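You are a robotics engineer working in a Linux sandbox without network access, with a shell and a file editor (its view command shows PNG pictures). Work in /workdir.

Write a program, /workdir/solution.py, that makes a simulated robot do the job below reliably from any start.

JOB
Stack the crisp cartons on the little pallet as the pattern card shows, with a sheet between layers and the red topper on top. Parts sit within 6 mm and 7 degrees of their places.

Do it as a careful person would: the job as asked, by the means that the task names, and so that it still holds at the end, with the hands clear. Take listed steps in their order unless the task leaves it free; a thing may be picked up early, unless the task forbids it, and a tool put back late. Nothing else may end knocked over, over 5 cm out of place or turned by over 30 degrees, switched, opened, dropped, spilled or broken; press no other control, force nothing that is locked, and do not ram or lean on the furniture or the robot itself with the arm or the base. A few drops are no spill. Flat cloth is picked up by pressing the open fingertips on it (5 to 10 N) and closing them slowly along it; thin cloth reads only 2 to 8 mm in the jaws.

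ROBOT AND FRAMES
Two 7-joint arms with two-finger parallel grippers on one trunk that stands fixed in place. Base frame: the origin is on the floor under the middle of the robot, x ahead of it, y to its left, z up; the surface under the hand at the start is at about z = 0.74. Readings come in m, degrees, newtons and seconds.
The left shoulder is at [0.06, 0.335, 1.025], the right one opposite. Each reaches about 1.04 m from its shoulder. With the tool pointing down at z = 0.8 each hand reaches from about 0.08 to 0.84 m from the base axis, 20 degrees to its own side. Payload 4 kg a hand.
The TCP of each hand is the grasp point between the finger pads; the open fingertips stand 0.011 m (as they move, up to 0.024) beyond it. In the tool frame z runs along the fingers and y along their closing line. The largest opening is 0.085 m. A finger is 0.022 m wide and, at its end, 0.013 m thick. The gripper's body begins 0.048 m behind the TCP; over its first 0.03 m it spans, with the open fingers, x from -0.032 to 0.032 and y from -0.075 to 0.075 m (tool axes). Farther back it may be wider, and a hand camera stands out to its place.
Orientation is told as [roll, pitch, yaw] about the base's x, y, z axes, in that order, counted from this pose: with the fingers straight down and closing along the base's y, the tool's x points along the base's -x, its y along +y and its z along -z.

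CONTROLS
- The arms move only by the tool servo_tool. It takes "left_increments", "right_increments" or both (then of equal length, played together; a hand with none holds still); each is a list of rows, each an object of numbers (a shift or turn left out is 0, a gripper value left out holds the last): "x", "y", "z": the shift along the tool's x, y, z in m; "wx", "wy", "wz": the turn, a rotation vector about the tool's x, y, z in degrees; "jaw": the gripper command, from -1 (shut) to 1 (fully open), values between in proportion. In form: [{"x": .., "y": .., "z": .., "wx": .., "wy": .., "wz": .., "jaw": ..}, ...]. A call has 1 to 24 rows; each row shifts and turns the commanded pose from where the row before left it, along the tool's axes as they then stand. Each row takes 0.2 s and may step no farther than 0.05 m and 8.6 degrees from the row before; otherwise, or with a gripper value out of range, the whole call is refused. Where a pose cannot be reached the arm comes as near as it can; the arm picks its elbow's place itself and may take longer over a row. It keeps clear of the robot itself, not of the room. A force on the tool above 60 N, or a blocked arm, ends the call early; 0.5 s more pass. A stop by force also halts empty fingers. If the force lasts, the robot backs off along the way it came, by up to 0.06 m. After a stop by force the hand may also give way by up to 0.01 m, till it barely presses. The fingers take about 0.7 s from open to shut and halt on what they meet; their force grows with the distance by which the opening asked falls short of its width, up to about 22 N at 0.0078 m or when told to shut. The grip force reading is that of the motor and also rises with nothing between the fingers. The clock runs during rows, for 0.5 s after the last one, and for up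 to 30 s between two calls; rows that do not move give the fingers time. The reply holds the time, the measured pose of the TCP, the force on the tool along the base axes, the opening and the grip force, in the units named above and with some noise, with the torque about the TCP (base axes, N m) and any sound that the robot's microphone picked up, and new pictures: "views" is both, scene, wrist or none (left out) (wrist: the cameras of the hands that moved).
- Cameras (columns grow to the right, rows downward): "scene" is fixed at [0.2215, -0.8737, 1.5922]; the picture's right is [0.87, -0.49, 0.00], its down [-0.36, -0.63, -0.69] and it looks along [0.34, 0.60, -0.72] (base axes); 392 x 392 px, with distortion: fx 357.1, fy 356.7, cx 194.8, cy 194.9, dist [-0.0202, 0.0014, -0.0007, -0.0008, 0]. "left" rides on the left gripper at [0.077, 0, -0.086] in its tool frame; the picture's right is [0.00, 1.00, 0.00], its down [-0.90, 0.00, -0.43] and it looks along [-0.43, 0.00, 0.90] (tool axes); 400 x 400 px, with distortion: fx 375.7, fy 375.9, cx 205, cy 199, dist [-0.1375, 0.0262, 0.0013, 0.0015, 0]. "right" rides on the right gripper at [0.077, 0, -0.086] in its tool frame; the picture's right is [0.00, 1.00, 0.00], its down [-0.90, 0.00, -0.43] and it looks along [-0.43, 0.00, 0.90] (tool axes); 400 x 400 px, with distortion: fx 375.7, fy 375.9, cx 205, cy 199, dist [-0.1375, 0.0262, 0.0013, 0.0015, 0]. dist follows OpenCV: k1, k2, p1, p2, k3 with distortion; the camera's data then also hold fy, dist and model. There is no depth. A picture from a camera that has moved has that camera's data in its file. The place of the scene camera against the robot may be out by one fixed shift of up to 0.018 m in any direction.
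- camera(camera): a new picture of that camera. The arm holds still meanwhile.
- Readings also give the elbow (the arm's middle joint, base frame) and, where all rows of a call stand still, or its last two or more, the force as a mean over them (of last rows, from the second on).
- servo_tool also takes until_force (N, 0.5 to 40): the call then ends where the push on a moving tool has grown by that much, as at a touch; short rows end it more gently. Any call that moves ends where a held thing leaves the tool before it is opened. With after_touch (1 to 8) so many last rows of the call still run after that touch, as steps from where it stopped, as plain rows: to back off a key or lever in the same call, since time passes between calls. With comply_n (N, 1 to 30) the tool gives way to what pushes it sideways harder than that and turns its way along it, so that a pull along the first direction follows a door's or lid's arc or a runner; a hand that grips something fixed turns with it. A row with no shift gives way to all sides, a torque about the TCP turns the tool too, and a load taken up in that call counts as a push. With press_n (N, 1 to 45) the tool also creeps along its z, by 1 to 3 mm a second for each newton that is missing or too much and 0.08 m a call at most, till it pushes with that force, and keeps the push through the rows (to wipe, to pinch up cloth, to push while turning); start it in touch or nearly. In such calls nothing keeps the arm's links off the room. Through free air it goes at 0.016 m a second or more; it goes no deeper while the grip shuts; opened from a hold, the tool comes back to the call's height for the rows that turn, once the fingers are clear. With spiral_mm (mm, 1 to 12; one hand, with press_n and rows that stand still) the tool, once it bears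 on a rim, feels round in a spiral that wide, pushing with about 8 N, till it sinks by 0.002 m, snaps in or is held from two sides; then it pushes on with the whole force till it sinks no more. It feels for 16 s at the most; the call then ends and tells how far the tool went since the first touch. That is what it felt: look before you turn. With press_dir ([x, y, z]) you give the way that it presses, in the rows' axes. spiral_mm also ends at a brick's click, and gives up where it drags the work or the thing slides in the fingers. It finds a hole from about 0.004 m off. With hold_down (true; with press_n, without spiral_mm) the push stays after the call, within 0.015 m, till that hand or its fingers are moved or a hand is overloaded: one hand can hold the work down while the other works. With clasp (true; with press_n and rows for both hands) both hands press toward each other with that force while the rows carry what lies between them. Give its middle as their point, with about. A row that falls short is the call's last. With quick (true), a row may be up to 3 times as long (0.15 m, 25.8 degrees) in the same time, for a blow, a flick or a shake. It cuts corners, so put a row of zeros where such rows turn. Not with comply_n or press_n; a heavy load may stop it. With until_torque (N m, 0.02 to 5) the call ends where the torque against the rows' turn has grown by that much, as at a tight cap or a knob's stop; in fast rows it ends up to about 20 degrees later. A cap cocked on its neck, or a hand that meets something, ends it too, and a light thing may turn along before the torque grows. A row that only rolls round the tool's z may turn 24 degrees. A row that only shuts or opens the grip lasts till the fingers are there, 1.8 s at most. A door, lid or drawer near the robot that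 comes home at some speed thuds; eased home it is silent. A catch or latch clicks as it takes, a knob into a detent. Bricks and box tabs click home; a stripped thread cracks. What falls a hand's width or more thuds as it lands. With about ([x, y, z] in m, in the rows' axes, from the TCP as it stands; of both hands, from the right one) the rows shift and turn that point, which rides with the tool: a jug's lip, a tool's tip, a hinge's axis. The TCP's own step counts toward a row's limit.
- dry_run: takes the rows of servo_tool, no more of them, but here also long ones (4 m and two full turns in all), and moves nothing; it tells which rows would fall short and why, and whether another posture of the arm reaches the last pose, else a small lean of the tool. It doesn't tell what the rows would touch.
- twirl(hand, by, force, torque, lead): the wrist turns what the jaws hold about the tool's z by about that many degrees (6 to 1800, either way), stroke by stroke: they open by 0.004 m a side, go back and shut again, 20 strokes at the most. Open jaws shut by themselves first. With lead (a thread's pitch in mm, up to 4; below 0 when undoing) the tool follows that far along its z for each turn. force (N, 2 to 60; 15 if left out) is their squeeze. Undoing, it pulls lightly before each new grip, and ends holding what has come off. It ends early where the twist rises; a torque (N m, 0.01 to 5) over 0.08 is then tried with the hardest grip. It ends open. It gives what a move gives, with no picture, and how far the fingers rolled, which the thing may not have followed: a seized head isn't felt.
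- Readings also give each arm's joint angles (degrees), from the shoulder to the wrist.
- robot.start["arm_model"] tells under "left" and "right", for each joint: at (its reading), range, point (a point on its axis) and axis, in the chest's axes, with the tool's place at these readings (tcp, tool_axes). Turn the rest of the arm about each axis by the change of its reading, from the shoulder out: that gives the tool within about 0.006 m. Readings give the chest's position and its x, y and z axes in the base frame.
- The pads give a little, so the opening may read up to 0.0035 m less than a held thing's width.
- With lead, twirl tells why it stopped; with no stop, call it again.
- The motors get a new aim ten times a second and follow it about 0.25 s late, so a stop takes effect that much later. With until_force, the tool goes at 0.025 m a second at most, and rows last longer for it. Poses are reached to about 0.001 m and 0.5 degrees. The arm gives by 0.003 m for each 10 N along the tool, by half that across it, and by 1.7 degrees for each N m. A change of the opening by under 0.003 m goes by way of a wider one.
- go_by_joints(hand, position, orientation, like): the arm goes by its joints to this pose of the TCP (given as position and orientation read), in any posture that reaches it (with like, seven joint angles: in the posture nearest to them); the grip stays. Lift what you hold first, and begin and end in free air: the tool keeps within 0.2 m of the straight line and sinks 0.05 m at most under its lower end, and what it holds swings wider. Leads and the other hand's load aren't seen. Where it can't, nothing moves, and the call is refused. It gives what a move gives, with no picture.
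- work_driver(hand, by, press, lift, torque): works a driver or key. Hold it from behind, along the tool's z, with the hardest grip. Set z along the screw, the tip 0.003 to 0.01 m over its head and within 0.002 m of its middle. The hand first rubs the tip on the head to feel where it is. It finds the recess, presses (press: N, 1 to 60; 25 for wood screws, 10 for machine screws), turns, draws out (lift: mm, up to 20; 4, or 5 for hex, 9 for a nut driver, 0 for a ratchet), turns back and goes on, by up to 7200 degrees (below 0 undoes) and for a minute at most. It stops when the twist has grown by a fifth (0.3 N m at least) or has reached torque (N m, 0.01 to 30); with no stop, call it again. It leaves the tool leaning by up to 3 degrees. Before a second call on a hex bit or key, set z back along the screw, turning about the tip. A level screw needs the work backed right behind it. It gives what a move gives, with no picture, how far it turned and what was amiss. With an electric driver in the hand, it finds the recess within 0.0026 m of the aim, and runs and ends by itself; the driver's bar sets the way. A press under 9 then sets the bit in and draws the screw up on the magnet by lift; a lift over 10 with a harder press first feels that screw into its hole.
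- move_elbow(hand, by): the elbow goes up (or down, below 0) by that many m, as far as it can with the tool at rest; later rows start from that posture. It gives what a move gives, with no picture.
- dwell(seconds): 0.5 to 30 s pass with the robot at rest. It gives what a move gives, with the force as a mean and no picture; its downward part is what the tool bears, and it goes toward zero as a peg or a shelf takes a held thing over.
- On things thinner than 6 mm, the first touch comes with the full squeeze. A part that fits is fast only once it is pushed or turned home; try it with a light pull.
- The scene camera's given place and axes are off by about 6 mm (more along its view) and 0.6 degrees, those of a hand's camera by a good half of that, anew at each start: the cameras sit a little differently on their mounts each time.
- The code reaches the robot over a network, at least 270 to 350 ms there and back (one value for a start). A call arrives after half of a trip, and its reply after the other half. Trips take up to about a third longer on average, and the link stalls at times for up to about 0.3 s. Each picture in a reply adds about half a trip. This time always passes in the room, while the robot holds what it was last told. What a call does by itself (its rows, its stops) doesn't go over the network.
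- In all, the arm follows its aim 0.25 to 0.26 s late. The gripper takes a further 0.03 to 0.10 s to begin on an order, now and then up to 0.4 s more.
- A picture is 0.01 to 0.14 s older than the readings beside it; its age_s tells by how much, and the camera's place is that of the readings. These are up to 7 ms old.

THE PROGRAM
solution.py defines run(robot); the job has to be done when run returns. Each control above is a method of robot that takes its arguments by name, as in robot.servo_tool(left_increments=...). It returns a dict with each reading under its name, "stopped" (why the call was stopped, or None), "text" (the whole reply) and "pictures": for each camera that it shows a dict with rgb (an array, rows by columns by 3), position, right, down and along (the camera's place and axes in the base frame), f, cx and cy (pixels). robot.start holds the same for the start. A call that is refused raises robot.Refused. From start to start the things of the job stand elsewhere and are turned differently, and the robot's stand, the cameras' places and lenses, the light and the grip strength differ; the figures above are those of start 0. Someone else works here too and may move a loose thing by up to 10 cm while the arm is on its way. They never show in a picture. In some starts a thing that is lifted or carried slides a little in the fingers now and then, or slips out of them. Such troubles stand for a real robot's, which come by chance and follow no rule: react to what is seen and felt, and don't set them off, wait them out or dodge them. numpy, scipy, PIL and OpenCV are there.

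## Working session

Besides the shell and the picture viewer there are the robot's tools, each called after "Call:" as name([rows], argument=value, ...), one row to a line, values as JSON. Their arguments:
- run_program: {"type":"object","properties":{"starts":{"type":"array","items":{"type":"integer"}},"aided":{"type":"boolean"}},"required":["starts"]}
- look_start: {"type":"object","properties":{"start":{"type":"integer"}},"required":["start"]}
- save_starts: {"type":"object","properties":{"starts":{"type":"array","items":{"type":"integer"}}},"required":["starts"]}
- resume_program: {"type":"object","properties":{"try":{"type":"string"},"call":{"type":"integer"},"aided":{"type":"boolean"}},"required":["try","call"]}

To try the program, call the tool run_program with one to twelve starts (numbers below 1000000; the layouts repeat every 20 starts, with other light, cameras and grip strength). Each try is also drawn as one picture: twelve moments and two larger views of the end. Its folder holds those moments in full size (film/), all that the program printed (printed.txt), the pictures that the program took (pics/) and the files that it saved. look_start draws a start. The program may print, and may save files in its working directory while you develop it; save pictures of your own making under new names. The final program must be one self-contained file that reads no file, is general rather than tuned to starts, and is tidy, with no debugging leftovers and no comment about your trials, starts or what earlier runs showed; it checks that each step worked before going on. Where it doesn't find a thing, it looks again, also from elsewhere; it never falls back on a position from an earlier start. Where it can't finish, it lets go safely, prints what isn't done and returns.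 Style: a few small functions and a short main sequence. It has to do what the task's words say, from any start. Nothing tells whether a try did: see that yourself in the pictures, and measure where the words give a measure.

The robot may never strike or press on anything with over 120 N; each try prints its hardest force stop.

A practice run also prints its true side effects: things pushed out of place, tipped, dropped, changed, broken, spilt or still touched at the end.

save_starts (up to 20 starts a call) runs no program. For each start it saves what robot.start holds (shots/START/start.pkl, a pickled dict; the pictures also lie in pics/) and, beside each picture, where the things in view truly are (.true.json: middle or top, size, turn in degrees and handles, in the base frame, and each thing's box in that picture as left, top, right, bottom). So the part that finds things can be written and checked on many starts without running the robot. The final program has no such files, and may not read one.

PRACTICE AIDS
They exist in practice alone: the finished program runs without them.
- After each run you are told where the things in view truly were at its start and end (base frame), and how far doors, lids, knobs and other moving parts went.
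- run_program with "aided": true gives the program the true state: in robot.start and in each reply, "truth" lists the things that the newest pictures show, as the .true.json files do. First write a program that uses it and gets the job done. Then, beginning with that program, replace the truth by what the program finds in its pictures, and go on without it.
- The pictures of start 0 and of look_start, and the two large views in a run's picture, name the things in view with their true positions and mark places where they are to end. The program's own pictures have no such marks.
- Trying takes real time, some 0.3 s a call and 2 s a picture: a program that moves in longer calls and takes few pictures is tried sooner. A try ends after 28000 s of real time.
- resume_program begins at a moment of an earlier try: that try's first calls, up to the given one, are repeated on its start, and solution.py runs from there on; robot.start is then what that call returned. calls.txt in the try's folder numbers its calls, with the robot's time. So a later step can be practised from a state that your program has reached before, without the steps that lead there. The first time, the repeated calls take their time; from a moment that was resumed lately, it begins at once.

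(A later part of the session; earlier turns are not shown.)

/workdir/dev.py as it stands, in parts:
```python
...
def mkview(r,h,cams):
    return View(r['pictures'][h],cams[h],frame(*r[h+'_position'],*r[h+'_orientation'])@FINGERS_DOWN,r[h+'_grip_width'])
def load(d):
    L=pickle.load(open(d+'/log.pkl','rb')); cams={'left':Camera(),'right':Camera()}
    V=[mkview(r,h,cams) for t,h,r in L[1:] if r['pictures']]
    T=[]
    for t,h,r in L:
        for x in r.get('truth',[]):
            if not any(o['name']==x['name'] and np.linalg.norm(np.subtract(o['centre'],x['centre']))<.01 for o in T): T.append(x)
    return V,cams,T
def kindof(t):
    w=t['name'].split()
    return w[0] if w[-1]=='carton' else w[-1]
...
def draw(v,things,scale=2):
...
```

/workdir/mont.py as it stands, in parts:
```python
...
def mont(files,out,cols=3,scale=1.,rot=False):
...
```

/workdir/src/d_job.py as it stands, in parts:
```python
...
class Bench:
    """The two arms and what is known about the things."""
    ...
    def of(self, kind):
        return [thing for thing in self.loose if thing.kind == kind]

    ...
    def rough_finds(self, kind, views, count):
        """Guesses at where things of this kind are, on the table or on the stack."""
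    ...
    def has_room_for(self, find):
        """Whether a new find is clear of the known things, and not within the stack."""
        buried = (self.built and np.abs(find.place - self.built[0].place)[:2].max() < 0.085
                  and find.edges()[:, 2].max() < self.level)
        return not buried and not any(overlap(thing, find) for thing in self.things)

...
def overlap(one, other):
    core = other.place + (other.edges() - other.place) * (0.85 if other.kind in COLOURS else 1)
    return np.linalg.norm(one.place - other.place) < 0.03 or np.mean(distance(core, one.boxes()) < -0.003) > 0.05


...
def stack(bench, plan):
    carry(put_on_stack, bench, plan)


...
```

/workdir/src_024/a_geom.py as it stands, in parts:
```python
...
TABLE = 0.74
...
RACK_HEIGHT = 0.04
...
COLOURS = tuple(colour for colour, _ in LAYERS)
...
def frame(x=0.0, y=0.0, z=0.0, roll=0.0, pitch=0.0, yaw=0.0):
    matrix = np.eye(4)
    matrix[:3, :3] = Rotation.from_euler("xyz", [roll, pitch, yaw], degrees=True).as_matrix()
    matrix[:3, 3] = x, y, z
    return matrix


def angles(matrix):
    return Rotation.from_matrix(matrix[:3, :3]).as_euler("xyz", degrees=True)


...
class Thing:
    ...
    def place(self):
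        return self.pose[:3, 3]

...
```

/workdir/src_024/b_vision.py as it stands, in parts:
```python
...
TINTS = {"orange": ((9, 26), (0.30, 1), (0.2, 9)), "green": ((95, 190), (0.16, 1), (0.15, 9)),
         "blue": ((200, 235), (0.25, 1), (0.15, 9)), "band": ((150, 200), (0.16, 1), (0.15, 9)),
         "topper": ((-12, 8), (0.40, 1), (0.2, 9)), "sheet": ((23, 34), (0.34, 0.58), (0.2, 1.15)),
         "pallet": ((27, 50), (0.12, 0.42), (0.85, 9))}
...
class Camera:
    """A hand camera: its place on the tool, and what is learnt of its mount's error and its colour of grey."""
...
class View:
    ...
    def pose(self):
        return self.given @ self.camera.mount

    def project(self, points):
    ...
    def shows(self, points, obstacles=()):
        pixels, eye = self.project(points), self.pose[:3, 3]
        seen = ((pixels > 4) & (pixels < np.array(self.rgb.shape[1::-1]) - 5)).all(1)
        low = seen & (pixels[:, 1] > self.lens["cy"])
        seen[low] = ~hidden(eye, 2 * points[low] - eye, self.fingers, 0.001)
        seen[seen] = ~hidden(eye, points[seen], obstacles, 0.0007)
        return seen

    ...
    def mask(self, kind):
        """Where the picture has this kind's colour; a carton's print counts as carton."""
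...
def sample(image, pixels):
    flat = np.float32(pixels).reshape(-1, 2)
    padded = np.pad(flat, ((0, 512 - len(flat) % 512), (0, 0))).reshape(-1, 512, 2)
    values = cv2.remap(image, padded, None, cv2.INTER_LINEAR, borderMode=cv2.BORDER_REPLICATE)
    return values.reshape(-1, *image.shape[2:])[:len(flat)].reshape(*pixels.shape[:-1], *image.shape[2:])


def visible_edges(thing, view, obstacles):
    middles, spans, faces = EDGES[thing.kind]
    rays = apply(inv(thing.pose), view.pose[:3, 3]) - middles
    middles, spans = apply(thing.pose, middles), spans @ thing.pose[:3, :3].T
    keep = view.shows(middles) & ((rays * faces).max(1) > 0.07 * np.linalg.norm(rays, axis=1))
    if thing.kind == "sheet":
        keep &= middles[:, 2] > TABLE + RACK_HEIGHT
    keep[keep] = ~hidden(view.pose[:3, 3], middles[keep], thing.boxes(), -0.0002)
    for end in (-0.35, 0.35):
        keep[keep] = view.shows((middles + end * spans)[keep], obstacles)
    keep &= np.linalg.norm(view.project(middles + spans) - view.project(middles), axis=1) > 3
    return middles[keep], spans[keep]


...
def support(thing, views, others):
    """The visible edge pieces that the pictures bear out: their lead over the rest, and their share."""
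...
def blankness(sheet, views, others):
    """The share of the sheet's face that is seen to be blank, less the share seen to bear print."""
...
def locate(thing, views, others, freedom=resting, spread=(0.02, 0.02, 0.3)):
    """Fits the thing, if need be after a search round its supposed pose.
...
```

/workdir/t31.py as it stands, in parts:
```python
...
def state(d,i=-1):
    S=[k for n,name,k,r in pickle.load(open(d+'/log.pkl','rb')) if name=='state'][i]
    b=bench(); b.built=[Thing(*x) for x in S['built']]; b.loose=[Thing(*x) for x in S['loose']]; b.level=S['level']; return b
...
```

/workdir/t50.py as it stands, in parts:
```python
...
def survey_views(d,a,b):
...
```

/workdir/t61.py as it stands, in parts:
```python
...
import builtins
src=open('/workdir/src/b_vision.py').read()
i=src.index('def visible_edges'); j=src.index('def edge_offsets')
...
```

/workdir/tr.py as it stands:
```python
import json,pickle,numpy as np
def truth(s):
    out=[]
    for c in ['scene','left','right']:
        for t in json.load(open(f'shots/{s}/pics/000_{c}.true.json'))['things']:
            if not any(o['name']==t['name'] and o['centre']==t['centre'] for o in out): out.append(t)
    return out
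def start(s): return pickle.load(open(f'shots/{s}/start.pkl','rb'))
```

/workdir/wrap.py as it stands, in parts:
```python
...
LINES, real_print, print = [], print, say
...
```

```bash
cd /workdir; cat src/d_job.py
```

```text
# ---------------------------------------------------------------- the bench

STOCK = {"pallet": 1, **dict.fromkeys(COLOURS, 4), "sheet": 2, "topper": 1}
# The share of its edges that the pictures must bear out for a new find.
FOUND = {"sheet": 0.63, "topper": 0.6, "pallet": 0.7, **dict.fromkeys(COLOURS, 0.7)}
# Places of the TCP (x, y, yaw) from which the hands look over the bench.
LOOKOUTS = {"right": ((0.50, -0.13, -20), (0.55, -0.15, -90), (0.55, -0.42, -90), (0.48, -0.50, -180),
                      (0.50, -0.20, -180), (0.42, -0.55, -270), (0.58, -0.33, -270)),
            "left": ((0.45, 0.00, 90), (0.58, 0.15, 90), (0.55, 0.26, 180),
                     (0.48, 0.05, 180), (0.41, 0.32, 270), (0.57, 0.15, 270))}


class Unfinished(Exception):
    """The job can't go on."""


class Bench:
    """The two arms and what is known about the things."""

    def __init__(self, robot):
        self.right, self.left = self.arms = Arm(robot, "right"), Arm(robot, "left")
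        self.built, self.loose = [], []
        self.level = TABLE
        self.finished = []    # of each finished level: its parts, and the height that they stand on

    @property
    def things(self):
        return self.built + self.loose

    @property
    def uppermost(self):
        """The parts of the last finished level, which may still be pushed."""
        return self.finished[-1][0] if len(self.finished) > 1 else []

    def of(self, kind):
        return [thing for thing in self.loose if thing.kind == kind]

    def park(self, arm):
        if np.linalg.norm((arm.tool - arm.home)[:3, 3]) > 0.05:
            try:
                arm.move(*arm.route(arm.home, self.things))
            finally:
                arm.unwind()

    def travel(self, arm, goal):
        """Brings the hand to the goal, or as near over it as is clear."""
        self.park(self.left if arm is self.right else self.right)
        arm.move(*arm.route(goal, [thing for thing in self.things if thing is not arm.load]))

    def look_from(self, arm, x, y, z, yaw):
        self.travel(arm, frame(x, y, z, yaw=yaw) @ FINGERS_DOWN)
        return arm.look()

    def look_over(self, attempt):
        views = []
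        for arm in self.arms:
            arm.set_fingers(OPEN)
            step = attempt * np.array([-0.015, 0.05 * arm.sign, 0.02, 15 * arm.sign])
            views += [self.look_from(arm, *(x, y, 1.10, yaw) + step) for x, y, yaw in LOOKOUTS[arm.side]]
        return views

    def look_closely(self, arm, x, y, z):
        arm.set_fingers(OPEN)
        return [self.look_from(arm, x, y - 0.04 * side, z + 0.17, 90 * side) for side in (-1, 1)]

    def rough_finds(self, kind, views, count):
        """Guesses at where things of this kind are, on the table or on the stack."""
        if kind == "pallet":
            return guesses(kind, frame(z=TABLE + PALLET_HEIGHT), TABLE + PALLET_HEIGHT, views, [], count)
        if kind == "sheet":
            found = guesses(kind, frame(z=TABLE + 0.085, roll=90), TABLE + 0.125, views, self.things, count + 1)
            for floor in (self.level, TABLE + RACK_HEIGHT) if self.built else ():
                found += guesses(kind, frame(z=floor + SHEET[2] / 2), floor + SHEET[2], views, self.things, 1)
            return found
        found = []
        for floor in {TABLE, max(TABLE, self.level - SKIRT * (kind == "topper"))}:
            if kind == "topper":
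                plates = guesses(kind, frame(z=floor), floor + TOPPER_PLATE, views, self.things, 1)
                found += [Thing(kind, plate.pose @ frame(yaw=yaw)) for plate in plates for yaw in (0, 90)]
            else:
                found += guesses(kind, frame(z=floor + CARTON[2] / 2), floor + CARTON[2], views, self.things, count)
        return found

    def missing(self):
        return {kind: count - sum(thing.kind == kind for thing in self.things)
                for kind, count in STOCK.items() if sum(thing.kind == kind for thing in self.things) < count}

    def has_room_for(self, find):
        """Whether a new find is clear of the known things, and not within the stack."""
        buried = (self.built and np.abs(find.place - self.built[0].place)[:2].max() < 0.085
                  and find.edges()[:, 2].max() < self.level)
        return not buried and not any(overlap(thing, find) for thing in self.things)

    def update(self, views):
        """Keeps the loose things that the pictures bear out, and finds the missing ones."""
        things = self.things
        self.loose = [thing for thing in self.loose if still_there(thing, views, things)]
        for part in self.uppermost:
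            pose = part.pose
            if locate(part, views, things) < FOUND[part.kind]:
                part.pose = pose
        for kind, count in self.missing().items():
            finds = [(locate(find, views, [thing for thing in self.things if not overlap(thing, find)]), find)
                     for find in self.rough_finds(kind, views, count + 2)]
            if self.built and sum(share > 0.88 and self.has_room_for(find) for share, find in finds) < count:
                finds += [(share - 0.1, find) for share, find in strays(kind, views[-13:], self.things, 4)]
            for share, find in sorted(finds, key=lambda pair: -pair[0]):
                if kind in self.missing() and share > FOUND[kind] and self.has_room_for(find):
                    face_up(find, views, self.things)
                    self.loose.append(find)

    def first_look(self):
        """Finds the things and, with the surest of them, the error of the cameras' mounts."""
        for arm in self.arms:
            arm.unwind()
        views = self.look_over(0)
        cameras = [arm.camera for arm in self.arms]
        for _ in range(3):
            cartons = [find for colour in COLOURS for find in self.rough_finds(colour, views, 4)]
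            for camera in cameras:
                aim(camera, cartons, views)
        self.loose = cartons
        fit(cartons, views, reaches=(6, 6, 5, 5, 4, 4, 3, 2, 2), cameras=cameras)
        self.survey(views)
        if not self.of("pallet"):
            raise Unfinished("the pallet wasn't found")
        pallet = self.of("pallet")[0]
        views += self.look_closely(self.left, *pallet.place + (0, 0.25, 0.02))
        views += self.look_closely(self.right, *pallet.place)
        sure = [thing for thing in self.loose if thing.kind in ("pallet", *COLOURS)]
        fit(sure, views, [thing for thing in self.loose if thing not in sure], (4, 3, 2, 2, 2), cameras=cameras)
        self.update(views)
        self.settle_level([pallet], pallet.place[2])
        if "sheet" not in self.missing():
            x, y, _ = np.mean([sheet.place for sheet in self.of("sheet")], axis=0)
            self.built.append(Thing("rack", frame(x, y, TABLE, yaw=angles(self.of("sheet")[0].pose)[2])))
        return frame(*pallet.place, yaw=angles(pallet.pose)[2] % 180 - 90)

    def survey(self, views=None):
        """Looks over the whole bench, and again from elsewhere while something is missing."""
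        views = views or self.look_over(0)
        self.update(views)
        for attempt in (1, 2):
            if self.missing():
                views += self.look_over(attempt)
                self.update(views)

    def settle_level(self, parts, top):
        self.finished.append((parts, self.level))
        self.built += parts
        self.loose = [thing for thing in self.loose if thing not in parts]
        self.level = top

    def reopen_level(self):
        """Takes the uppermost level as unfinished again, unless something may lie or lean on it."""
        touched = any(distance(thing.edges(), boxes_of(self.uppermost)).min() < 0.005 for thing in self.loose)
        if self.uppermost and not touched and not self.missing():
            parts, self.level = self.finished.pop()
            self.built = [thing for thing in self.built if thing not in parts]
            self.loose += parts


def overlap(one, other):
    core = other.place + (other.edges() - other.place) * (0.85 if other.kind in COLOURS else 1)
    return np.linalg.norm(one.place - other.place) < 0.03 or np.mean(distance(core, one.boxes()) < -0.003) > 0.05


# ---------------------------------------------------------------- handling

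SEATED = 0.6    # the misfit up to which a part counts as in its place


def misfit(thing, place):
    """How far the thing is from its place, as a share of what is allowed."""
    error = inv(place) @ thing.pose
    period = 90 if thing.kind == "sheet" else 180
    turns = (angles(error) + (180, 180, period / 2)) % (360, 360, period) - (180, 180, period / 2)
    return max(np.linalg.norm(error[:3, 3]) / 0.006, np.abs(turns).max() / 7)


def centred(grip, meant):
    """The grip as the fingers make it: they leave only shifts and a turn in their own plane."""
    error = inv(meant) @ grip
    return meant @ frame(x=error[0, 3], z=error[2, 3], pitch=angles(error)[1])


def squeezed(kind, width):
    """The opening to ask for. A harder grip dents a carton; in a softer one the fingers don't come to rest."""
    return max(width, 0.05) - 0.0036 if kind in COLOURS else max(0, width - 0.006)


def tip_up(bench, plan):
    """Raises a sheet that lies askew between the fingers, so that they don't lever on it as they shut."""
    arm, others = plan.arm, [thing for thing in bench.things if thing is not plan.thing]
    for tool, pose, askew in tipping(plan.thing, plan.grip):
        if hand_room(tool, arm.opening, others) < 0 or arm.feel(tool, 3):
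            return
        plan.thing.pose = pose
        if askew:
            arm.set_fingers(plan.grip.width + 0.05 * np.tan(np.radians(askew)))


def pick_up(bench, plan):
    arm, thing, expected = plan.arm, plan.thing, plan.thing.pose
    thing.tried.append(plan.grip)
    bench.travel(arm, backed(grip_tool(thing, plan.grip), HOVER))
    arm.set_fingers(OPEN)
    if not still_there(thing, [arm.look()], bench.things) or misfit(thing, expected) > 1.5:
        raise Mishap(f"the {thing.kind} part isn't where it was")
    arm.set_fingers(plan.opening)
    tool = grip_tool(thing, plan.grip)
    arm.settle(backed(tool, HOVER), backed(tool, 0.04))
    if arm.feel(tool, 4) > 0.005:
        arm.move(backed(arm.tool, HOVER))
        raise Mishap(f"the fingers landed on something at the {thing.kind} part")
    tip_up(bench, plan)
    arm.set_fingers(squeezed(thing.kind, plan.grip.width))
    arm.grip = plan.grip.pose if plan.grip.offset else centred(inv(thing.pose) @ arm.tool, plan.grip.pose)
    arm.taken = arm.look(), arm.tool @ inv(arm.grip)
    if not arm.holds or not sits_well(plan, bench.things):
        let_go(arm, plan.opening)
        raise Mishap(f"the {thing.kind} part wasn't gripped as meant")
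    arm.load = thing


def sits_well(plan, things):
    """Whether the opening and the picture show the thing in the fingers about as it should be."""
    thing, (view, pose) = plan.thing, plan.arm.taken
    if thing.kind == "sheet" or has_fallen(thing):
        return True
    seen, others = Thing(thing.kind, pose), [other for other in things if other is not thing]
    share = locate(seen, [view], others, gripped, (0.04, 0.002, 0.006, 0.03))
    return (share > 0.35 and abs((inv(pose) @ seen.pose)[0, 3]) < 0.007
            and plan.arm.opening < plan.grip.width + 0.005)


def check_grip(arm):
    """Sees how the load sits in the fingers now; it may have slid."""
    view, thing = arm.look(), arm.load
    seen = Thing(thing.kind, thing.pose)
    follow, least = (follow_slide, 0.85) if thing.kind in COLOURS else (follow_edges, 0.7)
    if follow(seen, *arm.taken, view) < least:
        raise Mishap(f"the {thing.kind} part has slid far in the fingers")
    arm.grip = centred(inv(seen.pose) @ arm.tool, arm.grip)
    thing.pose = arm.tool @ inv(arm.grip)


def let_go(arm, opening):
    arm.load = None
    arm.set_fingers(opening)
    arm.move(backed(arm.tool, HOVER + 0.01))


def lower(arm, place, rim):
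    """Lowers the load till it stands; where it meets a rim, tries a little to each side."""
    for x, y in ((0, 0), (1, 1), (-1, -1), (1, -1), (-1, 1)):
        goal = shifted(place, 0.002 * x, 0.002 * y)
        check_grip(arm)
        arm.settle(shifted(goal @ arm.grip, z=rim + 0.006))
        if arm.feel(shifted(goal @ arm.grip, z=-0.025), 2.5) < 0.031:
            return
        arm.move(shifted(goal @ arm.grip, z=rim + 0.012))
    raise Mishap(f"the {arm.load.kind} part doesn't go down into its place")


def release(bench, plan):
    """Lets go of the thing and sees that it stays there."""
    arm, thing = plan.arm, plan.thing
    let_go(arm, plan.grip.width + RELEASE)
    thing.pose = plan.place
    arm.set_fingers(OPEN)
    if not still_there(thing, [arm.look()], bench.things):
        raise Mishap(f"the {thing.kind} part isn't where it was set down")


def put_on_stack(bench, plan):
    arm, thing, place = plan.arm, plan.thing, plan.place
    rim = SKIRT * (thing.kind == "topper")
    bench.travel(arm, shifted(place @ arm.grip, z=rim + 0.03))
    check_grip(arm)
    if place_room(plan, arm.grip, bench.things) < 0:
        raise Mishap(f"the {thing.kind} part has slid too far to be set down here")
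    arm.settle(shifted(place @ arm.grip, z=thing.place[2] - place[2, 3]))
    if arm.feel(shifted(place @ arm.grip, z=rim + 0.012), 3) > 0.005:
        raise Mishap(f"the {thing.kind} part landed on something")
    lower(arm, place, rim)
    release(bench, plan)


def put_on_table(bench, plan):
    arm, tool = plan.arm, plan.place @ plan.arm.grip
    bench.travel(arm, shifted(tool, z=0.03))
    arm.settle(shifted(tool, z=plan.thing.place[2] - plan.place[2, 3]))
    if not 0 < arm.feel(shifted(tool, z=-0.025), 2.5) < 0.025 + SAG:
        raise Mishap(f"the {plan.thing.kind} part doesn't come down on the table")
    release(bench, plan)


def carry(put, bench, plan):
    """Brings a thing to its place; if it can't be set down there, back to where it was."""
    origin = plan.thing.pose
    pick_up(bench, plan)
    try:
        put(bench, plan)
        plan.thing.tried = []
    finally:
        if plan.arm.load:
            put_on_table(bench, plan._replace(place=origin))


def stack(bench, plan):
    carry(put_on_stack, bench, plan)


def set_aside(bench, plan):
    carry(put_on_table, bench, plan)


def push(bench, arm, opening, start, end):
    """Comes down beside a thing and pushes it, with the flank of the fingers."""
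    bench.travel(arm, shifted(start, z=0.05))
    arm.set_fingers(opening)
    arm.settle(shifted(start, z=max(0.02, TABLE + 0.095 - start[2, 3])))
    if arm.feel(start, 2) < 0.003:
        arm.feel(end, 3)
        back = (start - end)[:3, 3]
        arm.move(shifted(arm.tool, *0.008 * back / np.linalg.norm(back)))
    arm.move(shifted(arm.tool, z=0.05))


def shove(bench, plan):
    push(bench, plan.arm, plan.opening, grip_tool(plan.thing, plan.grip), plan.place @ plan.grip.pose)
    plan.thing.pose = plan.place
    if not still_there(plan.thing, bench.look_closely(plan.arm, *plan.thing.place + (0, 0, 0.05)), bench.things):
        raise Mishap(f"the {plan.thing.kind} part isn't where it was pushed to")


def find_on_stack(bench, sheet):
    views = bench.look_closely(bench.right, *bench.built[0].place[:2], bench.level)
    if locate(sheet, views, bench.things, spread=(0.04, 0.04, 0.5)) < FOUND["sheet"]:
        raise Mishap("the sheet isn't on the stack")


def lay_sheet(bench, plan):
    """Lays a sheet on the stack, far edge first, and draws the finger from under the near one."""
    arm, sheet, standing = plan.arm, plan.thing, stands_up(plan.thing)
    x, y, _ = bench.built[0].place
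    pick_up(bench, plan)
    if standing:
        arm.move(shifted(arm.tool, z=0.055), shifted(arm.tool, *(x + 0.13, y - 0.04, 1.09) - arm.tool[:3, 3]))
    else:
        arm.move(shifted(arm.tool, *clearest_lift(arm, bench.things)))
    tool = plan.place @ arm.grip
    bench.travel(arm, tool)
    arm.settle(shifted(tool, z=0.025))
    arm.feel(tool, 2)
    arm.load = None
    arm.set_fingers(OPEN)
    arm.feel(shifted(arm.tool, z=-0.025), 3)
    arm.move(shifted(arm.tool, y=-0.05), shifted(arm.tool, y=-0.06, z=0.10))
    sheet.pose = shifted(bench.built[0].pose, y=-0.025, z=bench.level + SHEET[2] / 2 - bench.built[0].place[2])
    find_on_stack(bench, sheet)


def square_sheet(bench, sheet, place):
    """Pushes the edge that sticks out most flush with the cartons; the corner of a turned sheet, along them too."""
    arm = bench.right
    sides = [frame(*place[:3, 3], yaw=angles(place)[2] + yaw) for yaw in (0, 90, 180, 270)]
    side = max(sides, key=lambda side: apply(inv(side), sheet.edges())[:, 0].max())
    out, aside, _ = max(apply(inv(side), sheet.edges()).tolist())
    turned = (angles(inv(side) @ sheet.pose)[2] + 45) % 90 - 45
    along = (aside - 0.018 * np.sign(turned), -0.105 * np.sign(turned)) if abs(turned) > 12 else (0, 0)
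    start, flush = (side @ frame(edge + 0.011, y, fingertip(OPEN) - 0.008)
                    for edge, y in zip((out + 0.008, SHEET[0] / 2 + 0.001), along))
    turn = min((frame(yaw=yaw) @ FINGERS_DOWN for yaw in (0, 180)),
               key=lambda turn: arm.strain(start @ turn) + (turn[0, 0] > 0) * 0.1)
    push(bench, arm, OPEN, start @ turn, flush @ turn)
    find_on_stack(bench, sheet)


def set_down(arm):
    """Lowers whatever the hand still holds onto what is under it, and lets go."""
    if arm.load:
        arm.feel(shifted(arm.tool, z=TABLE + 0.03 - arm.tool[2, 3]), 3)
        let_go(arm, OPEN)


def recover(bench):
    for arm in bench.arms:
        set_down(arm)
        bench.park(arm)
    bench.survey()
    bench.reopen_level()


# ---------------------------------------------------------------- choosing the next move

UPRIGHT = [frame(z=TABLE + CARTON[2] / 2, yaw=yaw) for yaw in (0, 90, 180, 270)]
# On either end, with the top looking at the robot or to a side.
ON_END = [frame(z=TABLE + CARTON[0] / 2, pitch=90, yaw=yaw) @ frame(yaw=end)
          for yaw in (90, 180, 270) for end in (0, 180)]


def has_fallen(thing):
    return thing.kind in COLOURS and thing.pose[2, 2] < 0.995


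def stands_up(sheet):
    return abs(sheet.pose[2, 2]) < 0.2


def first(options):
    return next(filter(None, options), None)


def stacking(bench, candidates, places):
    """The best way to fill the first of the places that leaves the others easy to reach."""
    costs = np.array([[least_strain(bench.arms, thing, place) for place in places[1:]] for thing in candidates])
    picks = []
    for i, thing in enumerate(candidates):
        rest = np.delete(costs, i, axis=0)
        later = rest[linear_sum_assignment(rest)].sum()
        picks += [pick._replace(cost=pick.cost + later)
                  for pick in pickups(bench.arms, thing, grips(thing.kind, True), bench.things)]
    return best_plan(picks, [places[0], places[0] @ frame(yaw=180)], bench.things, stack)


def sheet_pickups(bench, sheet, plain):
    choices = [grip for grip in grips("sheet", plain) if comes_from_above(sheet, grip) or not grip.offset]
    return [pick._replace(cost=pick.cost + 12 * (closing_room(pick, bench.things) < 0.003))
            for pick in pickups([bench.right], sheet, choices, bench.things)]


def laying(bench, sheets, places):
    """The best way to bring the first sheet aslant over the stack, its far edge a little short of its place."""
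    sheet = sheets[0]
    aslant = places[0] @ frame(0, SHEET[1] / 2 - 0.022, 0.006, roll=-25) @ frame(y=-SHEET[1] / 2)
    places = [aslant @ frame(roll=roll, yaw=yaw) for roll in (0, 180) for yaw in (0, 90, 180, 270)]
    return first(best_plan(sheet_pickups(bench, sheet, plain), places, bench.things, lay_sheet)
                 for plain in (stands_up(sheet), False))


def moves_aside(bench, carton, lies):
    """Ways to stand the carton on free parts of the table, those nearest to the pallet first."""
    x, y, _ = bench.built[0].place
    picks = pickups(bench.arms, carton, grips(carton.kind, False), bench.things)
    for aside, ahead, side in itertools.product(np.arange(0.2, 0.56, 0.05), np.arange(-0.06, 0.19, 0.06), (1, -1)):
        places = [shifted(lie, x + ahead, y + side * aside) for lie in lies]
        places = [place for place in places if thing_room(carton, place, bench.things) > 0.025]
        yield best_plan(picks, places, bench.things, set_aside)


def shoves(bench, carton):
    """Ways to push a carton that is hemmed in along its length."""
    for length, yaw in itertools.product((0.04, 0.07, 0.10), (0, 180)):
        ahead = frame(*carton.place[:2], TABLE + 0.063, yaw=angles(carton.pose)[2] + yaw)
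        behind = [inv(carton.pose) @ ahead @ frame(x=-CARTON[0] / 2 - 0.017, yaw=turn) @ FINGERS_DOWN
                  for turn in (0, 180)]
        place = shifted(carton.pose, *length * ahead[:3, 0])
        x, y, _ = place[:3, 3] - bench.built[0].place
        if carton.place[2] < TABLE + 0.036 and -0.13 < x < 0.23 and abs(y) < 0.56:
            picks = pickups(bench.arms, carton, [Grip(0, pose, 0.005) for pose in behind], bench.things, [RELEASE])
            yield best_plan(picks, [place], bench.things, shove)


def leading_to(goal, plans):
    """The first of these plans after which the goal can be planned."""
    for plan in itertools.islice(filter(None, plans), 6):
        before, plan.thing.pose = plan.thing.pose, plan.place
        possible, plan.thing.pose = goal(), before
        if possible:
            return plan
    return None


def righting(bench, carton):
    """A way to stand a fallen carton upright, or else on its end, from where that can be done."""
    def upright():
        return first(moves_aside(bench, carton, UPRIGHT))
    return upright() or leading_to(upright, moves_aside(bench, carton, ON_END))


def making_room(bench, goal, spots):
    """A move of a carton near these spots after which the goal can be planned."""
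    def nearness(thing):
        return np.linalg.norm(thing.place - spots, axis=1).min()
    cartons = sorted((thing for thing in bench.loose if thing.kind in COLOURS and nearness(thing) < 0.16), key=nearness)
    return (first(leading_to(goal, moves_aside(bench, carton, UPRIGHT)) for carton in cartons)
            or first(leading_to(goal, shoves(bench, carton)) for carton in cartons))


def next_move(bench, candidates, places):
    """Rights a fallen carton, or else brings a part to the first of the places; makes room if need be."""
    goals = [(partial(righting, bench, thing), [thing.place]) for thing in bench.loose if has_fallen(thing)]
    standing = [thing for thing in candidates if not has_fallen(thing)]
    bring = laying if candidates[0].kind == "sheet" else stacking
    goals.append((partial(bring, bench, standing, places), [places[0][:3, 3], *(thing.place for thing in standing)]))
    return first(goal() or making_room(bench, goal, spots) for goal, spots in goals)


# ---------------------------------------------------------------- the job

ATTEMPTS = 16


def pattern(pallet):
    """The levels of the stack from the bottom up: kind, places and the height of the top."""
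    base = pallet
    for colour, hand in LAYERS:
        if base is not pallet:
            yield "sheet", [shifted(base, z=SHEET[2] / 2)], base[2, 3] + SHEET[2]
            base = shifted(base, z=SHEET[2])
        yield colour, [base @ frame(yaw=hand * yaw) @ frame(PINWHEEL[1], hand * PINWHEEL[0], CARTON[2] / 2, yaw=90)
                       for yaw in (0, 90, 180, 270)], base[2, 3] + CARTON[2]
        base = shifted(base, z=CARTON[2])
    yield "topper", [base @ frame(z=-SKIRT, yaw=90)], base[2, 3] - SKIRT + TOPPER_HEIGHT


def seated_at(bench, kind, places):
    return [thing for thing in bench.of(kind) if min(misfit(thing, place) for place in places) < SEATED]


def next_step(bench, kind, places, top):
    """Brings one part of this level. Gives True once a look from above shows all in their places."""
    seated = seated_at(bench, kind, places)
    empty = [place for place in places if all(misfit(thing, place) >= SEATED for thing in seated)]
    candidates = [thing for thing in bench.of(kind) if thing not in seated]
    if not empty:
        views = bench.look_closely(bench.right, *bench.built[0].place[:2], top - 0.02)
        if not all(still_there(thing, views, bench.things) for thing in seated):
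            raise Mishap(f"a {kind} part isn't where it was set down")
        return seated_at(bench, kind, places) == seated
    if not candidates:
        raise Mishap(f"a {kind} part wasn't found")
    candidates.sort(key=lambda thing: np.linalg.norm(thing.place - empty[0][:3, 3]))
    if kind == "sheet" and abs(candidates[0].place[2] - empty[0][2, 3]) < 0.006 and candidates[0].pose[2, 2] > 0.99:
        square_sheet(bench, candidates[0], empty[0])
        return False
    plan = next_move(bench, candidates, empty)
    if not plan:
        raise Mishap(f"no way was found to bring a {kind} part")
    plan.act(bench, plan)
    return False


def build_level(bench, kind, places, top):
    for _ in range(len(places) + 12):
        if next_step(bench, kind, places, top):
            return bench.settle_level(seated_at(bench, kind, places), top)
    raise Unfinished(f"a {kind} part stays out of its place")


def build(bench, levels):
    """Builds level on level. After a mishap it looks over the bench and goes on from what it finds."""
    for attempt in range(ATTEMPTS):
        try:
            if attempt:
                recover(bench)
            for level in levels[len(bench.finished) - 1:]:
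                build_level(bench, *level)
            return
        except Mishap as mishap:
            print("Mishap:", mishap)
    raise Unfinished("there were too many mishaps")


def run(robot):
    bench = Bench(robot)
    try:
        build(bench, list(pattern(bench.first_look())))
        print("The stack is complete.")
    except (Unfinished, Mishap, robot.Refused) as reason:
        undone = [kind for kind, _, _ in pattern(frame())][max(len(bench.finished) - 1, 0):]
        print(f"Not done, because {reason}: the levels", ", ".join(undone))
    for arm in bench.arms:
        with suppress(Mishap, robot.Refused):
            set_down(arm)
            bench.park(arm)
```

```bash
cd /workdir; export OMP_NUM_THREADS=1; python3 - <<'E'
s=open('src/b_vision.py').read()
old='''    if thing.kind == "sheet":
        keep &= middles[:, 2] > TABLE + RACK_HEIGHT
'''
new='''    if thing.kind == "sheet" and abs(thing.pose[2, 2]) < 0.3:    # the foot of a standing one is in the rack
        keep &= middles[:, 2] > TABLE + RACK_HEIGHT
'''
assert s.count(old)==1
open('src/b_vision.py','w').write(s.replace(old,new))
E
awk 'length>120' src/*.py; cat t50.py; cat dev.py | head -30; nproc
```

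```text
# replay the surveys of a run: t50.py RUNDIR kind FROM TO
from dev import *
np.set_printoptions(precision=2,suppress=True,linewidth=200)
def survey_views(d,a,b):
    L=pickle.load(open('runs/'+d+'/log.pkl','rb'))
    mounts={};greys={};state=None;last=None
    for n,name,k,r in L:
        if r and r.get('pictures'): last=list(r['pictures'])[0]
        if name=='locate': mounts[last]=k['mount'];greys[last]=k['grey']
        if name=='state' and n<=a: state=k
    cams={}
    for h in mounts:
        c=cams[h]=Camera(); c.mount=mounts[h]; c.greys=[greys[h]]*8
    V=[];T=[]
    for n,name,k,r in L:
        if r and r.get('pictures') and a<=n<=b:
            h=list(r['pictures'])[0]; v=mkview(r,h,cams); v.n=n; v.reply=r; V.append(v); T+=r.get('truth',[])
    return V,state,T
if __name__=='__main__':
    d,kind,a,b=sys.argv[1],sys.argv[2],int(sys.argv[3]),int(sys.argv[4])
    V,state,T=survey_views(d,a,b)
    things=[Thing(*x) for x in state['built']+state['loose'] ]
    things=[t for i,t in enumerate(things) if i<len(state['built']) or t.kind!=kind]
    print(len(V),[(t['centre'],t['yaw'],t['tilt']) for t in T if kindof(t)==kind][-2:])
    t0=time.time()
    for share,find in strays(kind,V[-13:],things,4):
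        print('%.2f'%share,find.place*1e3,angles(find.pose),'blank',blankness(find,V[-13:],things),[t.kind for t in things if overlap(t,find)])
    print(time.time()-t0)
    mont([draw(v,things+[find],1) for v in V[:8]],'v/m.png',4,1)
import pickle,glob,time,sys
for f in sorted(glob.glob('/workdir/src/[abcd]_*.py')): exec(open(f).read())
from mont import mont
Camera.__init__.__defaults__=((.0768,0,-.085),)
def mkview(r,h,cams):
    return View(r['pictures'][h],cams[h],frame(*r[h+'_position'],*r[h+'_orientation'])@FINGERS_DOWN,r[h+'_grip_width'])
def load(d):
    L=pickle.load(open(d+'/log.pkl','rb')); cams={'left':Camera(),'right':Camera()}
    V=[mkview(r,h,cams) for t,h,r in L[1:] if r['pictures']]
    T=[]
    for t,h,r in L:
        for x in r.get('truth',[]):
            if not any(o['name']==x['name'] and np.linalg.norm(np.subtract(o['centre'],x['centre']))<.01 for o in T): T.append(x)
    return V,cams,T
def kindof(t):
    w=t['name'].split()
    return w[0] if w[-1]=='carton' else w[-1]
def err(th,T):
    c=[t for t in T if kindof(t)==th.kind]
    t=min(c,key=lambda t:np.linalg.norm(th.place[:2]-t['centre'][:2]))
    yaw=np.degrees(np.arctan2(th.pose[1,0],th.pose[0,0]))
    return np.r_[(th.place[:2]-t['centre'][:2])*1e3,(yaw-t['yaw']+90)%180-90]
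def draw(v,things,scale=2):
    im=cv2.resize(v.lens['rgb'][...,::-1],None,fx=scale,fy=scale,interpolation=cv2.INTER_CUBIC)
    for th in things:
        m,s=visible_edges(th,v,boxes_of(things,but=th))
        if not len(m): continue
        n,o=edge_offsets(v,m,s,2.5)
        for a,b,oo in zip(v.project(m-.25*s),v.project(m+.25*s),o):
            cv2.line(im,*[tuple(np.int32(((q+.5)*scale-.5)*16)) for q in (a,b)],(0,255,0) if abs(oo)<1.3 else (255,0,255),1,cv2.LINE_AA,4)
1
```

```bash
cd /workdir; export OMP_NUM_THREADS=1; cat > t62.py <<'E'
from t50 import *
from tr import start
class Rob: start=start(0)
d,c0,c1=sys.argv[1].split(':'); V,state,T=survey_views(d,int(c0),int(c1))
tr=[t for t in T if kindof(t)=='sheet']; print({(*t['centre'],round(t['yaw']),t['tilt']) for t in tr})
b=Bench(Rob); b.built=[Thing(*x) for x in state['built']]; b.loose=[Thing(*x) for x in state['loose']]; b.level=state['level']
sh=sorted(b.of('sheet'),key=lambda t:t.place[0]); b.loose.remove(sh[0])
print([(t.kind,t.place) for t in b.things if t.kind in('sheet','rack','pallet')])
tru=Thing('sheet',frame(0.647,-0.224,0.781,yaw=178))
print('blank',blankness(tru,V,b.things),'support',support(tru,V,b.things),'room',b.has_room_for(tru),[t.kind for t in b.things if overlap(t,tru)])
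print('locate',locate(tru,V,b.things),tru.place,angles(tru.pose))
for g in b.rough_finds('sheet',V,3):
    p=g.place.copy(),angles(g.pose)
    s=locate(g,V,[t for t in b.things if not overlap(t,g)])
    print(p,'%.2f'%s,g.place,angles(g.pose),b.has_room_for(g))
mont([draw(v,[tru],1) for v in V[:8]]+[np.uint8(np.dstack([v.mask('sheet')*255]*3)) for v in V[:8]],'v/m.png',4,1)
E
time python3 t62.py 043_start918:251:278
```

```text
{(0.472, -0.158, 0.839, -180, 0), (0.647, -0.224, 0.781, 178, 0)}
[('pallet', array([ 0.47, -0.16,  0.77])), ('rack', array([ 0.65, -0.16,  0.74])), ('sheet', array([ 0.47, -0.16,  0.84]))]
blank 1.0 support (np.int64(242), np.float64(0.8558823529411764)) room True []
locate 0.8885630498533724 [ 0.65 -0.22  0.78] [  0.     0.   178.17]
(array([0.61, 0.38, 0.82]), array([90.,  0.,  0.])) 0.26 [0.62 0.39 0.82] [90.    0.   -0.53] True
(array([ 0.55, -0.15,  0.82]), array([90.,  0., 90.])) 0.00 [ 0.56 -0.16  0.82] [90.   -0.   90.32] True
real	0m9.005s
user	0m8.097s
sys	0m0.649s
```

View /workdir/v/m.png

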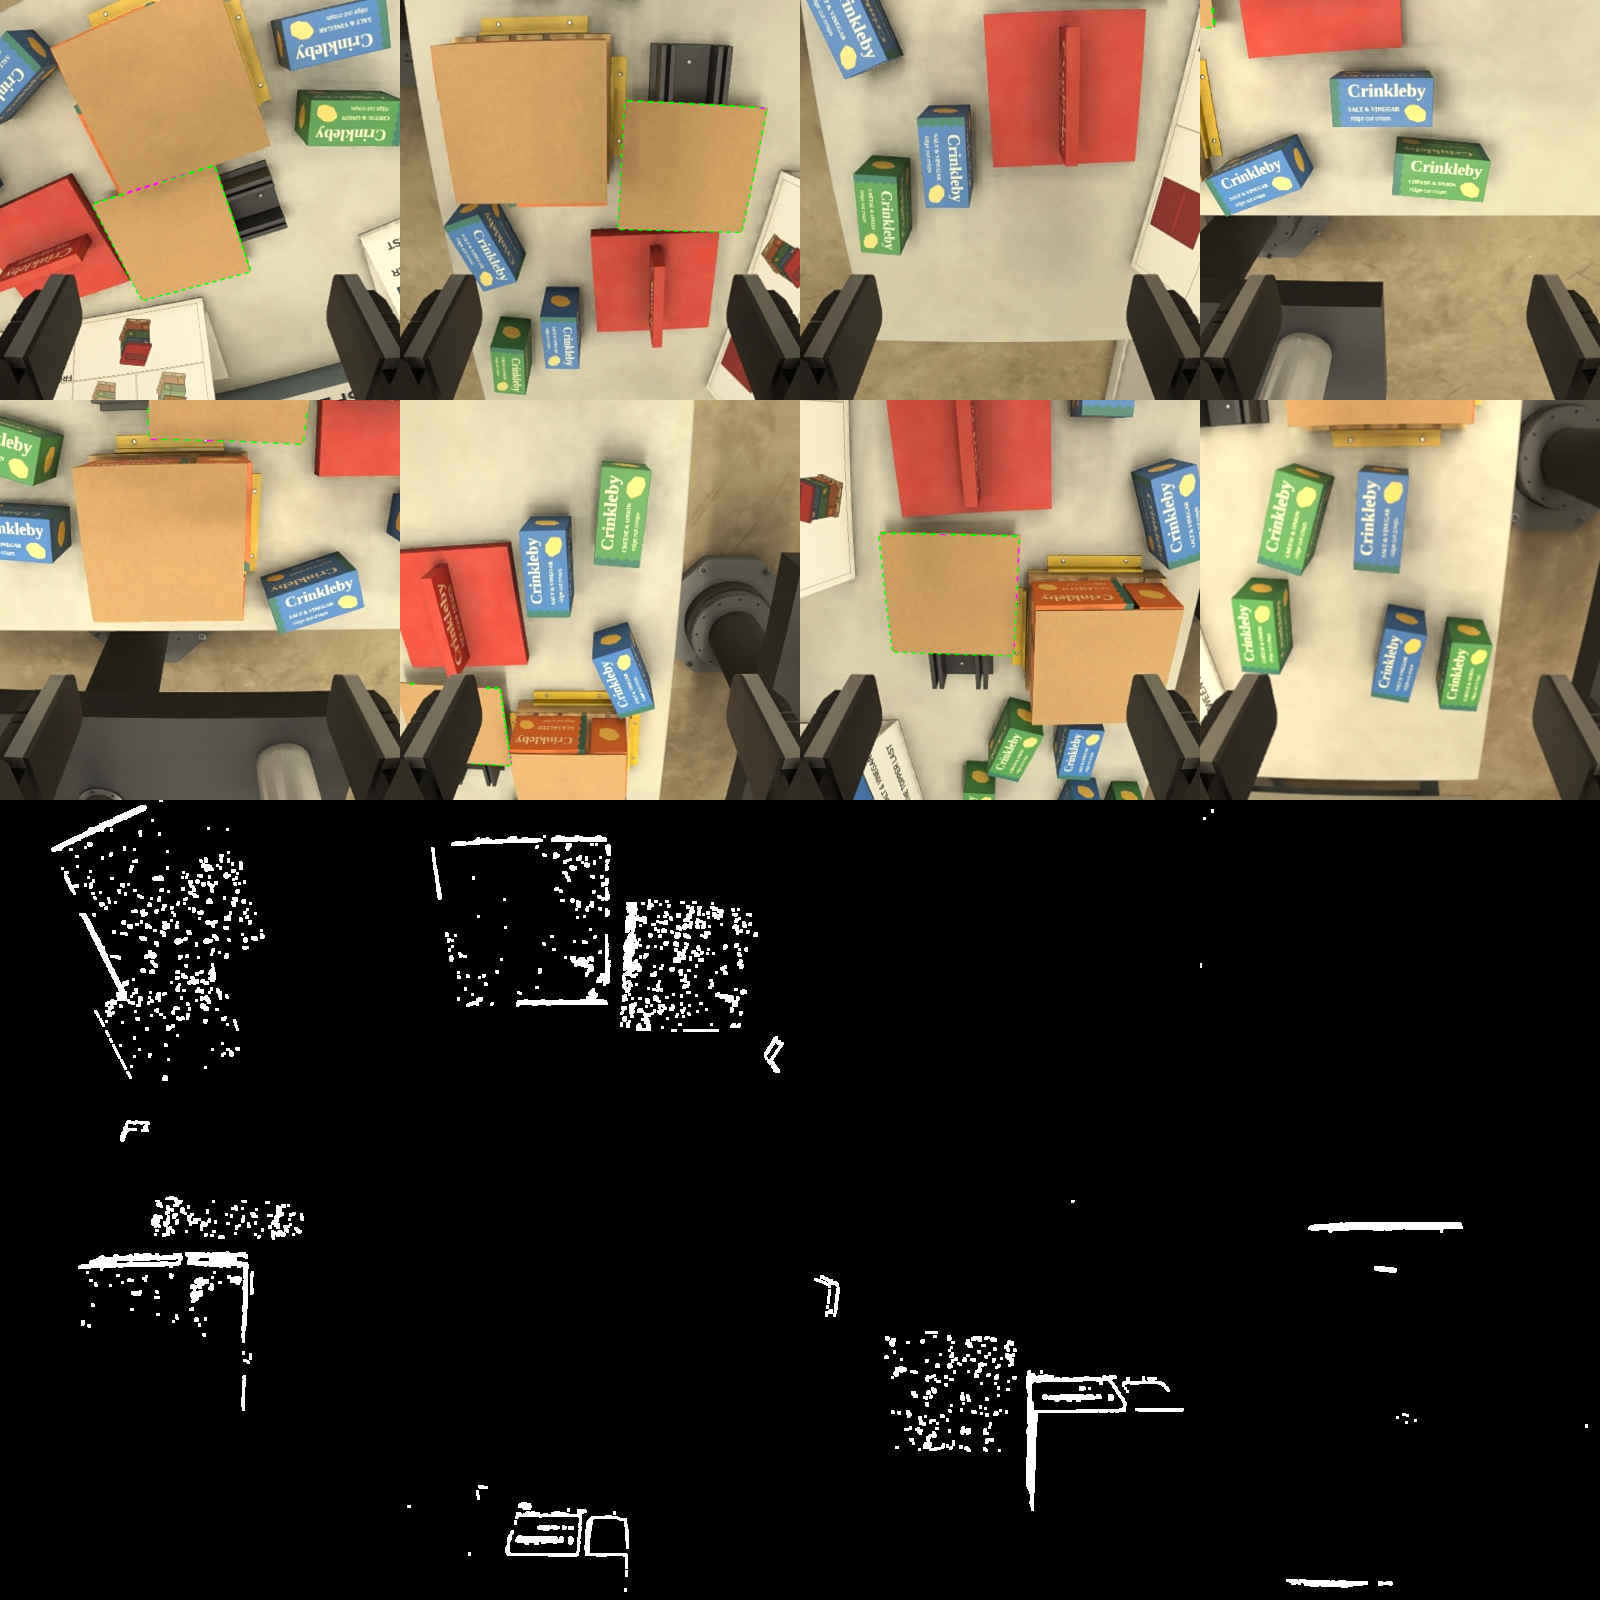

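```bash
cd /workdir; export OMP_NUM_THREADS=1; cat > t63.py <<'E'
from t50 import *
import os
def stats(d):
    L=pickle.load(open('runs/'+d+'/log.pkl','rb'))
    V,state,T=survey_views(d,0,10**6) if 0 else (None,None,None)
    mounts={};greys={};last=None
    for n,name,k,r in L:
        if r and r.get('pictures'): last=list(r['pictures'])[0]
        if name=='locate': mounts[last]=k['mount'];greys[last]=k['grey']
    cams={}
    for h in mounts:
        c=cams[h]=Camera(); c.mount=mounts[h]; c.greys=[greys[h]]*8
    out=[]
    for n,name,k,r in L:
        if r and r.get('pictures') and r.get('truth'):
            h=list(r['pictures'])[0]
            if h not in cams or r[h+'_position'][2]<1.0 or r[h+'_grip_width']<0.08: continue
            v=None
            for t in r['truth']:
                if kindof(t)=='sheet' and (t['tilt']<3 or t['tilt']>177) and not any(kindof(o) in COLOURS+('topper',) and o['centre'][2]>t['centre'][2] and np.linalg.norm(np.subtract(o['centre'],t['centre'])[:2])<.13 for o in r['truth']):
                    v=v or mkview(r,h,cams)
                    g=np.stack(np.meshgrid(np.linspace(-.05,.05,15),np.linspace(-.05,.05,15),0),-1).reshape(-1,3)+t['centre']
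                    s=v.shows(g)
                    if s.mean()<.7: continue
                    px=v.project(g[s]); rgb=sample(v.rgb,px)
                    hsv=cv2.cvtColor(np.float32(rgb[None]/v.camera.grey),cv2.COLOR_RGB2HSV)[0]
                    out.append([*np.median(hsv,0),sample(v.mask('sheet'),px).mean(),np.median(rgb[:,0])])
    if out: print(d,len(out),np.min(out,0),np.median(out,0),np.max(out,0),flush=True)
for d in sys.argv[1:]:
    try: stats(os.path.basename(d))
    except Exception as e: print(d,repr(e))
E
time python3 t63.py runs/043_* runs/042_* runs/041_* runs/040_*
```

```text
043_start900 17 [ 25.65   0.35   0.92   0.   155.64] [ 29.68   0.36   1.02   1.   172.85] [ 29.97   0.39   1.24   1.   197.45]
043_start903 22 [ 28.99   0.35   0.9    0.   173.7 ] [ 33.14   0.36   1.04   0.99 200.38] [ 33.46   0.41   1.26   1.   254.63]
043_start905 15 [ 30.27   0.34   0.81   0.91 158.8 ] [ 30.62   0.36   0.95   1.   184.52] [ 30.98   0.37   1.1    1.   213.86]
043_start907 20 [ 29.09   0.36   0.95   0.   183.05] [ 29.6    0.38   1.05   1.   202.1 ] [ 31.14   0.39   1.21   1.   233.26]
043_start909 22 [ 30.55   0.36   0.9    0.   166.21] [ 32.45   0.38   0.96   1.   178.24] [ 32.74   0.4    1.19   1.   205.8 ]
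043_start912 21 [ 29.87   0.35   0.84   0.   157.74] [ 31.34   0.36   0.95   1.   177.48] [ 31.59   0.39   1.24   1.   205.58]
043_start914 16 [ 29.29   0.34   0.91   0.31 158.49] [ 29.57   0.36   0.98   1.   171.01] [ 29.85   0.36   1.16   1.   201.25]
043_start918 34 [ 27.64   0.32   0.9    0.   187.19] [ 34.44   0.34   1.02   0.07 212.07] [ 34.67   0.41   1.36   0.21 247.58]
042_start860 31 [ 29.5    0.35   0.91   0.   156.27] [ 29.88   0.37   1.01   1.   172.43] [ 30.71   0.4    1.19   1.   202.47]
042_start861 15 [ 31.81   0.35   0.91   0.85 164.88] [ 32.36   0.37   0.95   1.   172.58] [ 32.49   0.38   1.14   1.   206.9 ]
042_start863 32 [ 30.26   0.33   0.83   0.   156.57] [ 33.63   0.35   0.98   0.93 184.18] [ 33.98   0.4    1.21   0.97 214.85]
042_start866 4 [ 30.07   0.37   0.89   1.   165.54] [ 30.16   0.37   0.95   1.   175.85] [ 30.33   0.38   1.     1.   185.17]
042_start869 4 [ 31.85   0.4    0.85   1.   166.03] [ 31.98   0.4    0.88   1.   170.48] [ 32.05   0.4    0.91   1.   177.62]
042_start872 27 [ 30.31   0.38   0.88   0.99 166.52] [ 31.01   0.39   0.97   1.   183.35] [ 31.19   0.4    1.08   1.   204.62]
042_start874 4 [ 29.4    0.36   0.98   0.75 170.31] [ 29.5    0.36   1.06   0.99 184.17] [ 29.7    0.37   1.13   1.   196.1 ]
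042_start878 12 [ 30.93   0.38   0.91   1.   189.94] [ 31.08   0.38   0.97   1.   201.86] [ 31.18   0.39   1.07   1.   222.5 ]
042_start889 31 [ 28.63   0.36   0.87   0.07 150.05] [ 32.36   0.38   1.     1.   173.51] [ 32.52   0.41   1.17   1.   199.97]
042_start892 27 [ 33.15   0.33   0.86   0.27 176.  ] [ 33.21   0.36   1.02   0.99 209.37] [ 33.56   0.37   1.15   1.   235.57]
040_start840 16 [ 28.99   0.35   0.92   0.8  178.28] [ 29.29   0.35   0.99   0.99 192.  ] [ 29.38   0.36   1.1    1.   212.83]
040_start842 12 [ 30.2    0.36   0.92   1.   179.14] [ 30.34   0.37   1.01   1.   196.44] [ 30.47   0.37   1.06   1.   205.75]
040_start844 10 [ 31.22   0.38   0.94   1.   160.38] [ 31.45   0.38   1.     1.   171.29] [ 31.68   0.39   1.09   1.   185.78]
040_start845 10 [ 32.01   0.36   0.88   0.96 161.67] [ 32.21   0.37   0.96   1.   176.82] [ 32.26   0.38   1.08   1.   200.05]
040_start847 10 [ 31.23   0.38   0.96   0.99 181.26] [ 31.39   0.38   0.99   1.   187.15] [ 31.45   0.39   1.08   1.   204.23]
040_start849 4 [ 32.69   0.36   0.98   0.98 206.03] [ 32.73   0.36   1.01   1.   212.48] [ 32.75   0.36   1.04   1.   220.03]
040_start851 12 [ 31.25   0.34   0.94   0.86 189.88] [ 31.4    0.35   0.98   0.97 197.88] [ 31.48   0.35   1.04   0.99 209.5 ]
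040_start852 4 [ 30.22   0.4    0.92   1.   156.64] [ 30.62   0.4    0.97   1.   165.52] [ 30.82   0.4    0.98   1.   167.41]
040_start853 18 [ 27.57   0.34   0.85   0.   154.39] [ 29.91   0.36   0.98   1.   178.14] [ 30.22   0.37   1.23   1.   216.33]
040_start856 12 [ 32.23   0.35   0.89   0.76 172.07] [ 32.34   0.36   0.99   1.   191.32] [ 32.51   0.37   1.11   1.   214.39]
040_start857 10 [ 31.75   0.35   0.94   0.83 141.62] [ 31.96   0.35   1.01   0.99 151.58] [ 32.21   0.36   1.12   1.   167.88]
040_start859 10 [ 28.47   0.34   0.94   0.66 165.52] [ 28.55   0.34   1.02   0.79 179.27] [ 28.9    0.35   1.07   0.85 188.87]
real	0m49.451s
user	0m38.241s
sys	0m11.668s
```

```bash
cd /workdir; export OMP_NUM_THREADS=1; cat > t64.py <<'E'
from t50 import *
from tr import start
import os,dev
class Rob: start=start(0)
OLD=TINTS['sheet']; NEW=((23,36),(0.31,0.58),(0.2,1.25))
for d in sys.argv[1:]:
    d=os.path.basename(d)
    L=pickle.load(open('runs/'+d+'/log.pkl','rb'))
    n0,st=next((n,k) for n,name,k,r in L if name=='state' and k['built'])
    V,_,T=survey_views(d,0,n0); V=V[:13]
    res=[]
    for tint in (OLD,NEW):
        TINTS['sheet']=tint
        for v in V: v.masks={}
        b=Bench(Rob); al=[Thing(*x) for x in st['built']+st['loose']]
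        ref=[t for t in al if t.kind=='sheet']
        b.loose=[t for t in al if t.kind not in('sheet','rack')]
        fs=[(locate(f,V,[t for t in b.things if not overlap(t,f)]),f) for f in b.rough_finds('sheet',V,4)]
        fs.sort(key=lambda p:-p[0])
        res.append(' '.join('%.2f/%d'%(s,min(np.linalg.norm(f.place-r.place) for r in ref)*1e3) for s,f in fs[:4]))
    print(d,' | '.join(res),flush=True)
E
time timeout 250 python3 t64.py runs/043_* runs/042_* runs/040_*
```

```text
043_start900 0.74/0 0.72/0 0.69/1 0.00/89 | 0.72/0 0.71/1 0.68/0 0.00/89
043_start903 0.83/0 0.74/1 0.00/108 0.00/88 | 0.83/0 0.83/0 0.00/105 0.00/89
043_start905 0.71/0 0.70/0 0.00/100 0.00/108 | 0.71/0 0.70/0 0.00/108 0.00/100
043_start907 0.86/0 0.83/0 0.40/153 0.00/105 | 0.86/0 0.77/0 0.39/166 0.00/107
043_start909 0.90/0 0.85/0 0.43/76 0.00/90 | 0.92/0 0.85/0 0.46/136 0.41/506
043_start912 0.80/0 0.76/0 0.41/72 0.40/129 | 0.80/0 0.76/0 0.41/72 0.40/129Traceback (most recent call last):
  File "/workdir/t64.py", line 10, in <module>
    V,_,T=survey_views(d,0,n0); V=V[:13]
          ~~~~~~~~~~~~^^^^^^^^
  File "/workdir/t50.py", line 17, in survey_views
    h=list(r['pictures'])[0]; v=mkview(r,h,cams); v.n=n; v.reply=r; V.append(v); T+=r.get('truth',[])
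                                ~~~~~~^^^^^^^^^^
  File "/workdir/dev.py", line 6, in mkview
    return View(r['pictures'][h],cams[h],frame(*r[h+'_position'],*r[h+'_orientation'])@FINGERS_DOWN,r[h+'_grip_width'])
                                 ~~~~^^^
KeyError: 'left'

real	1m44.734s
user	1m44.071s
sys	0m0.663s
```

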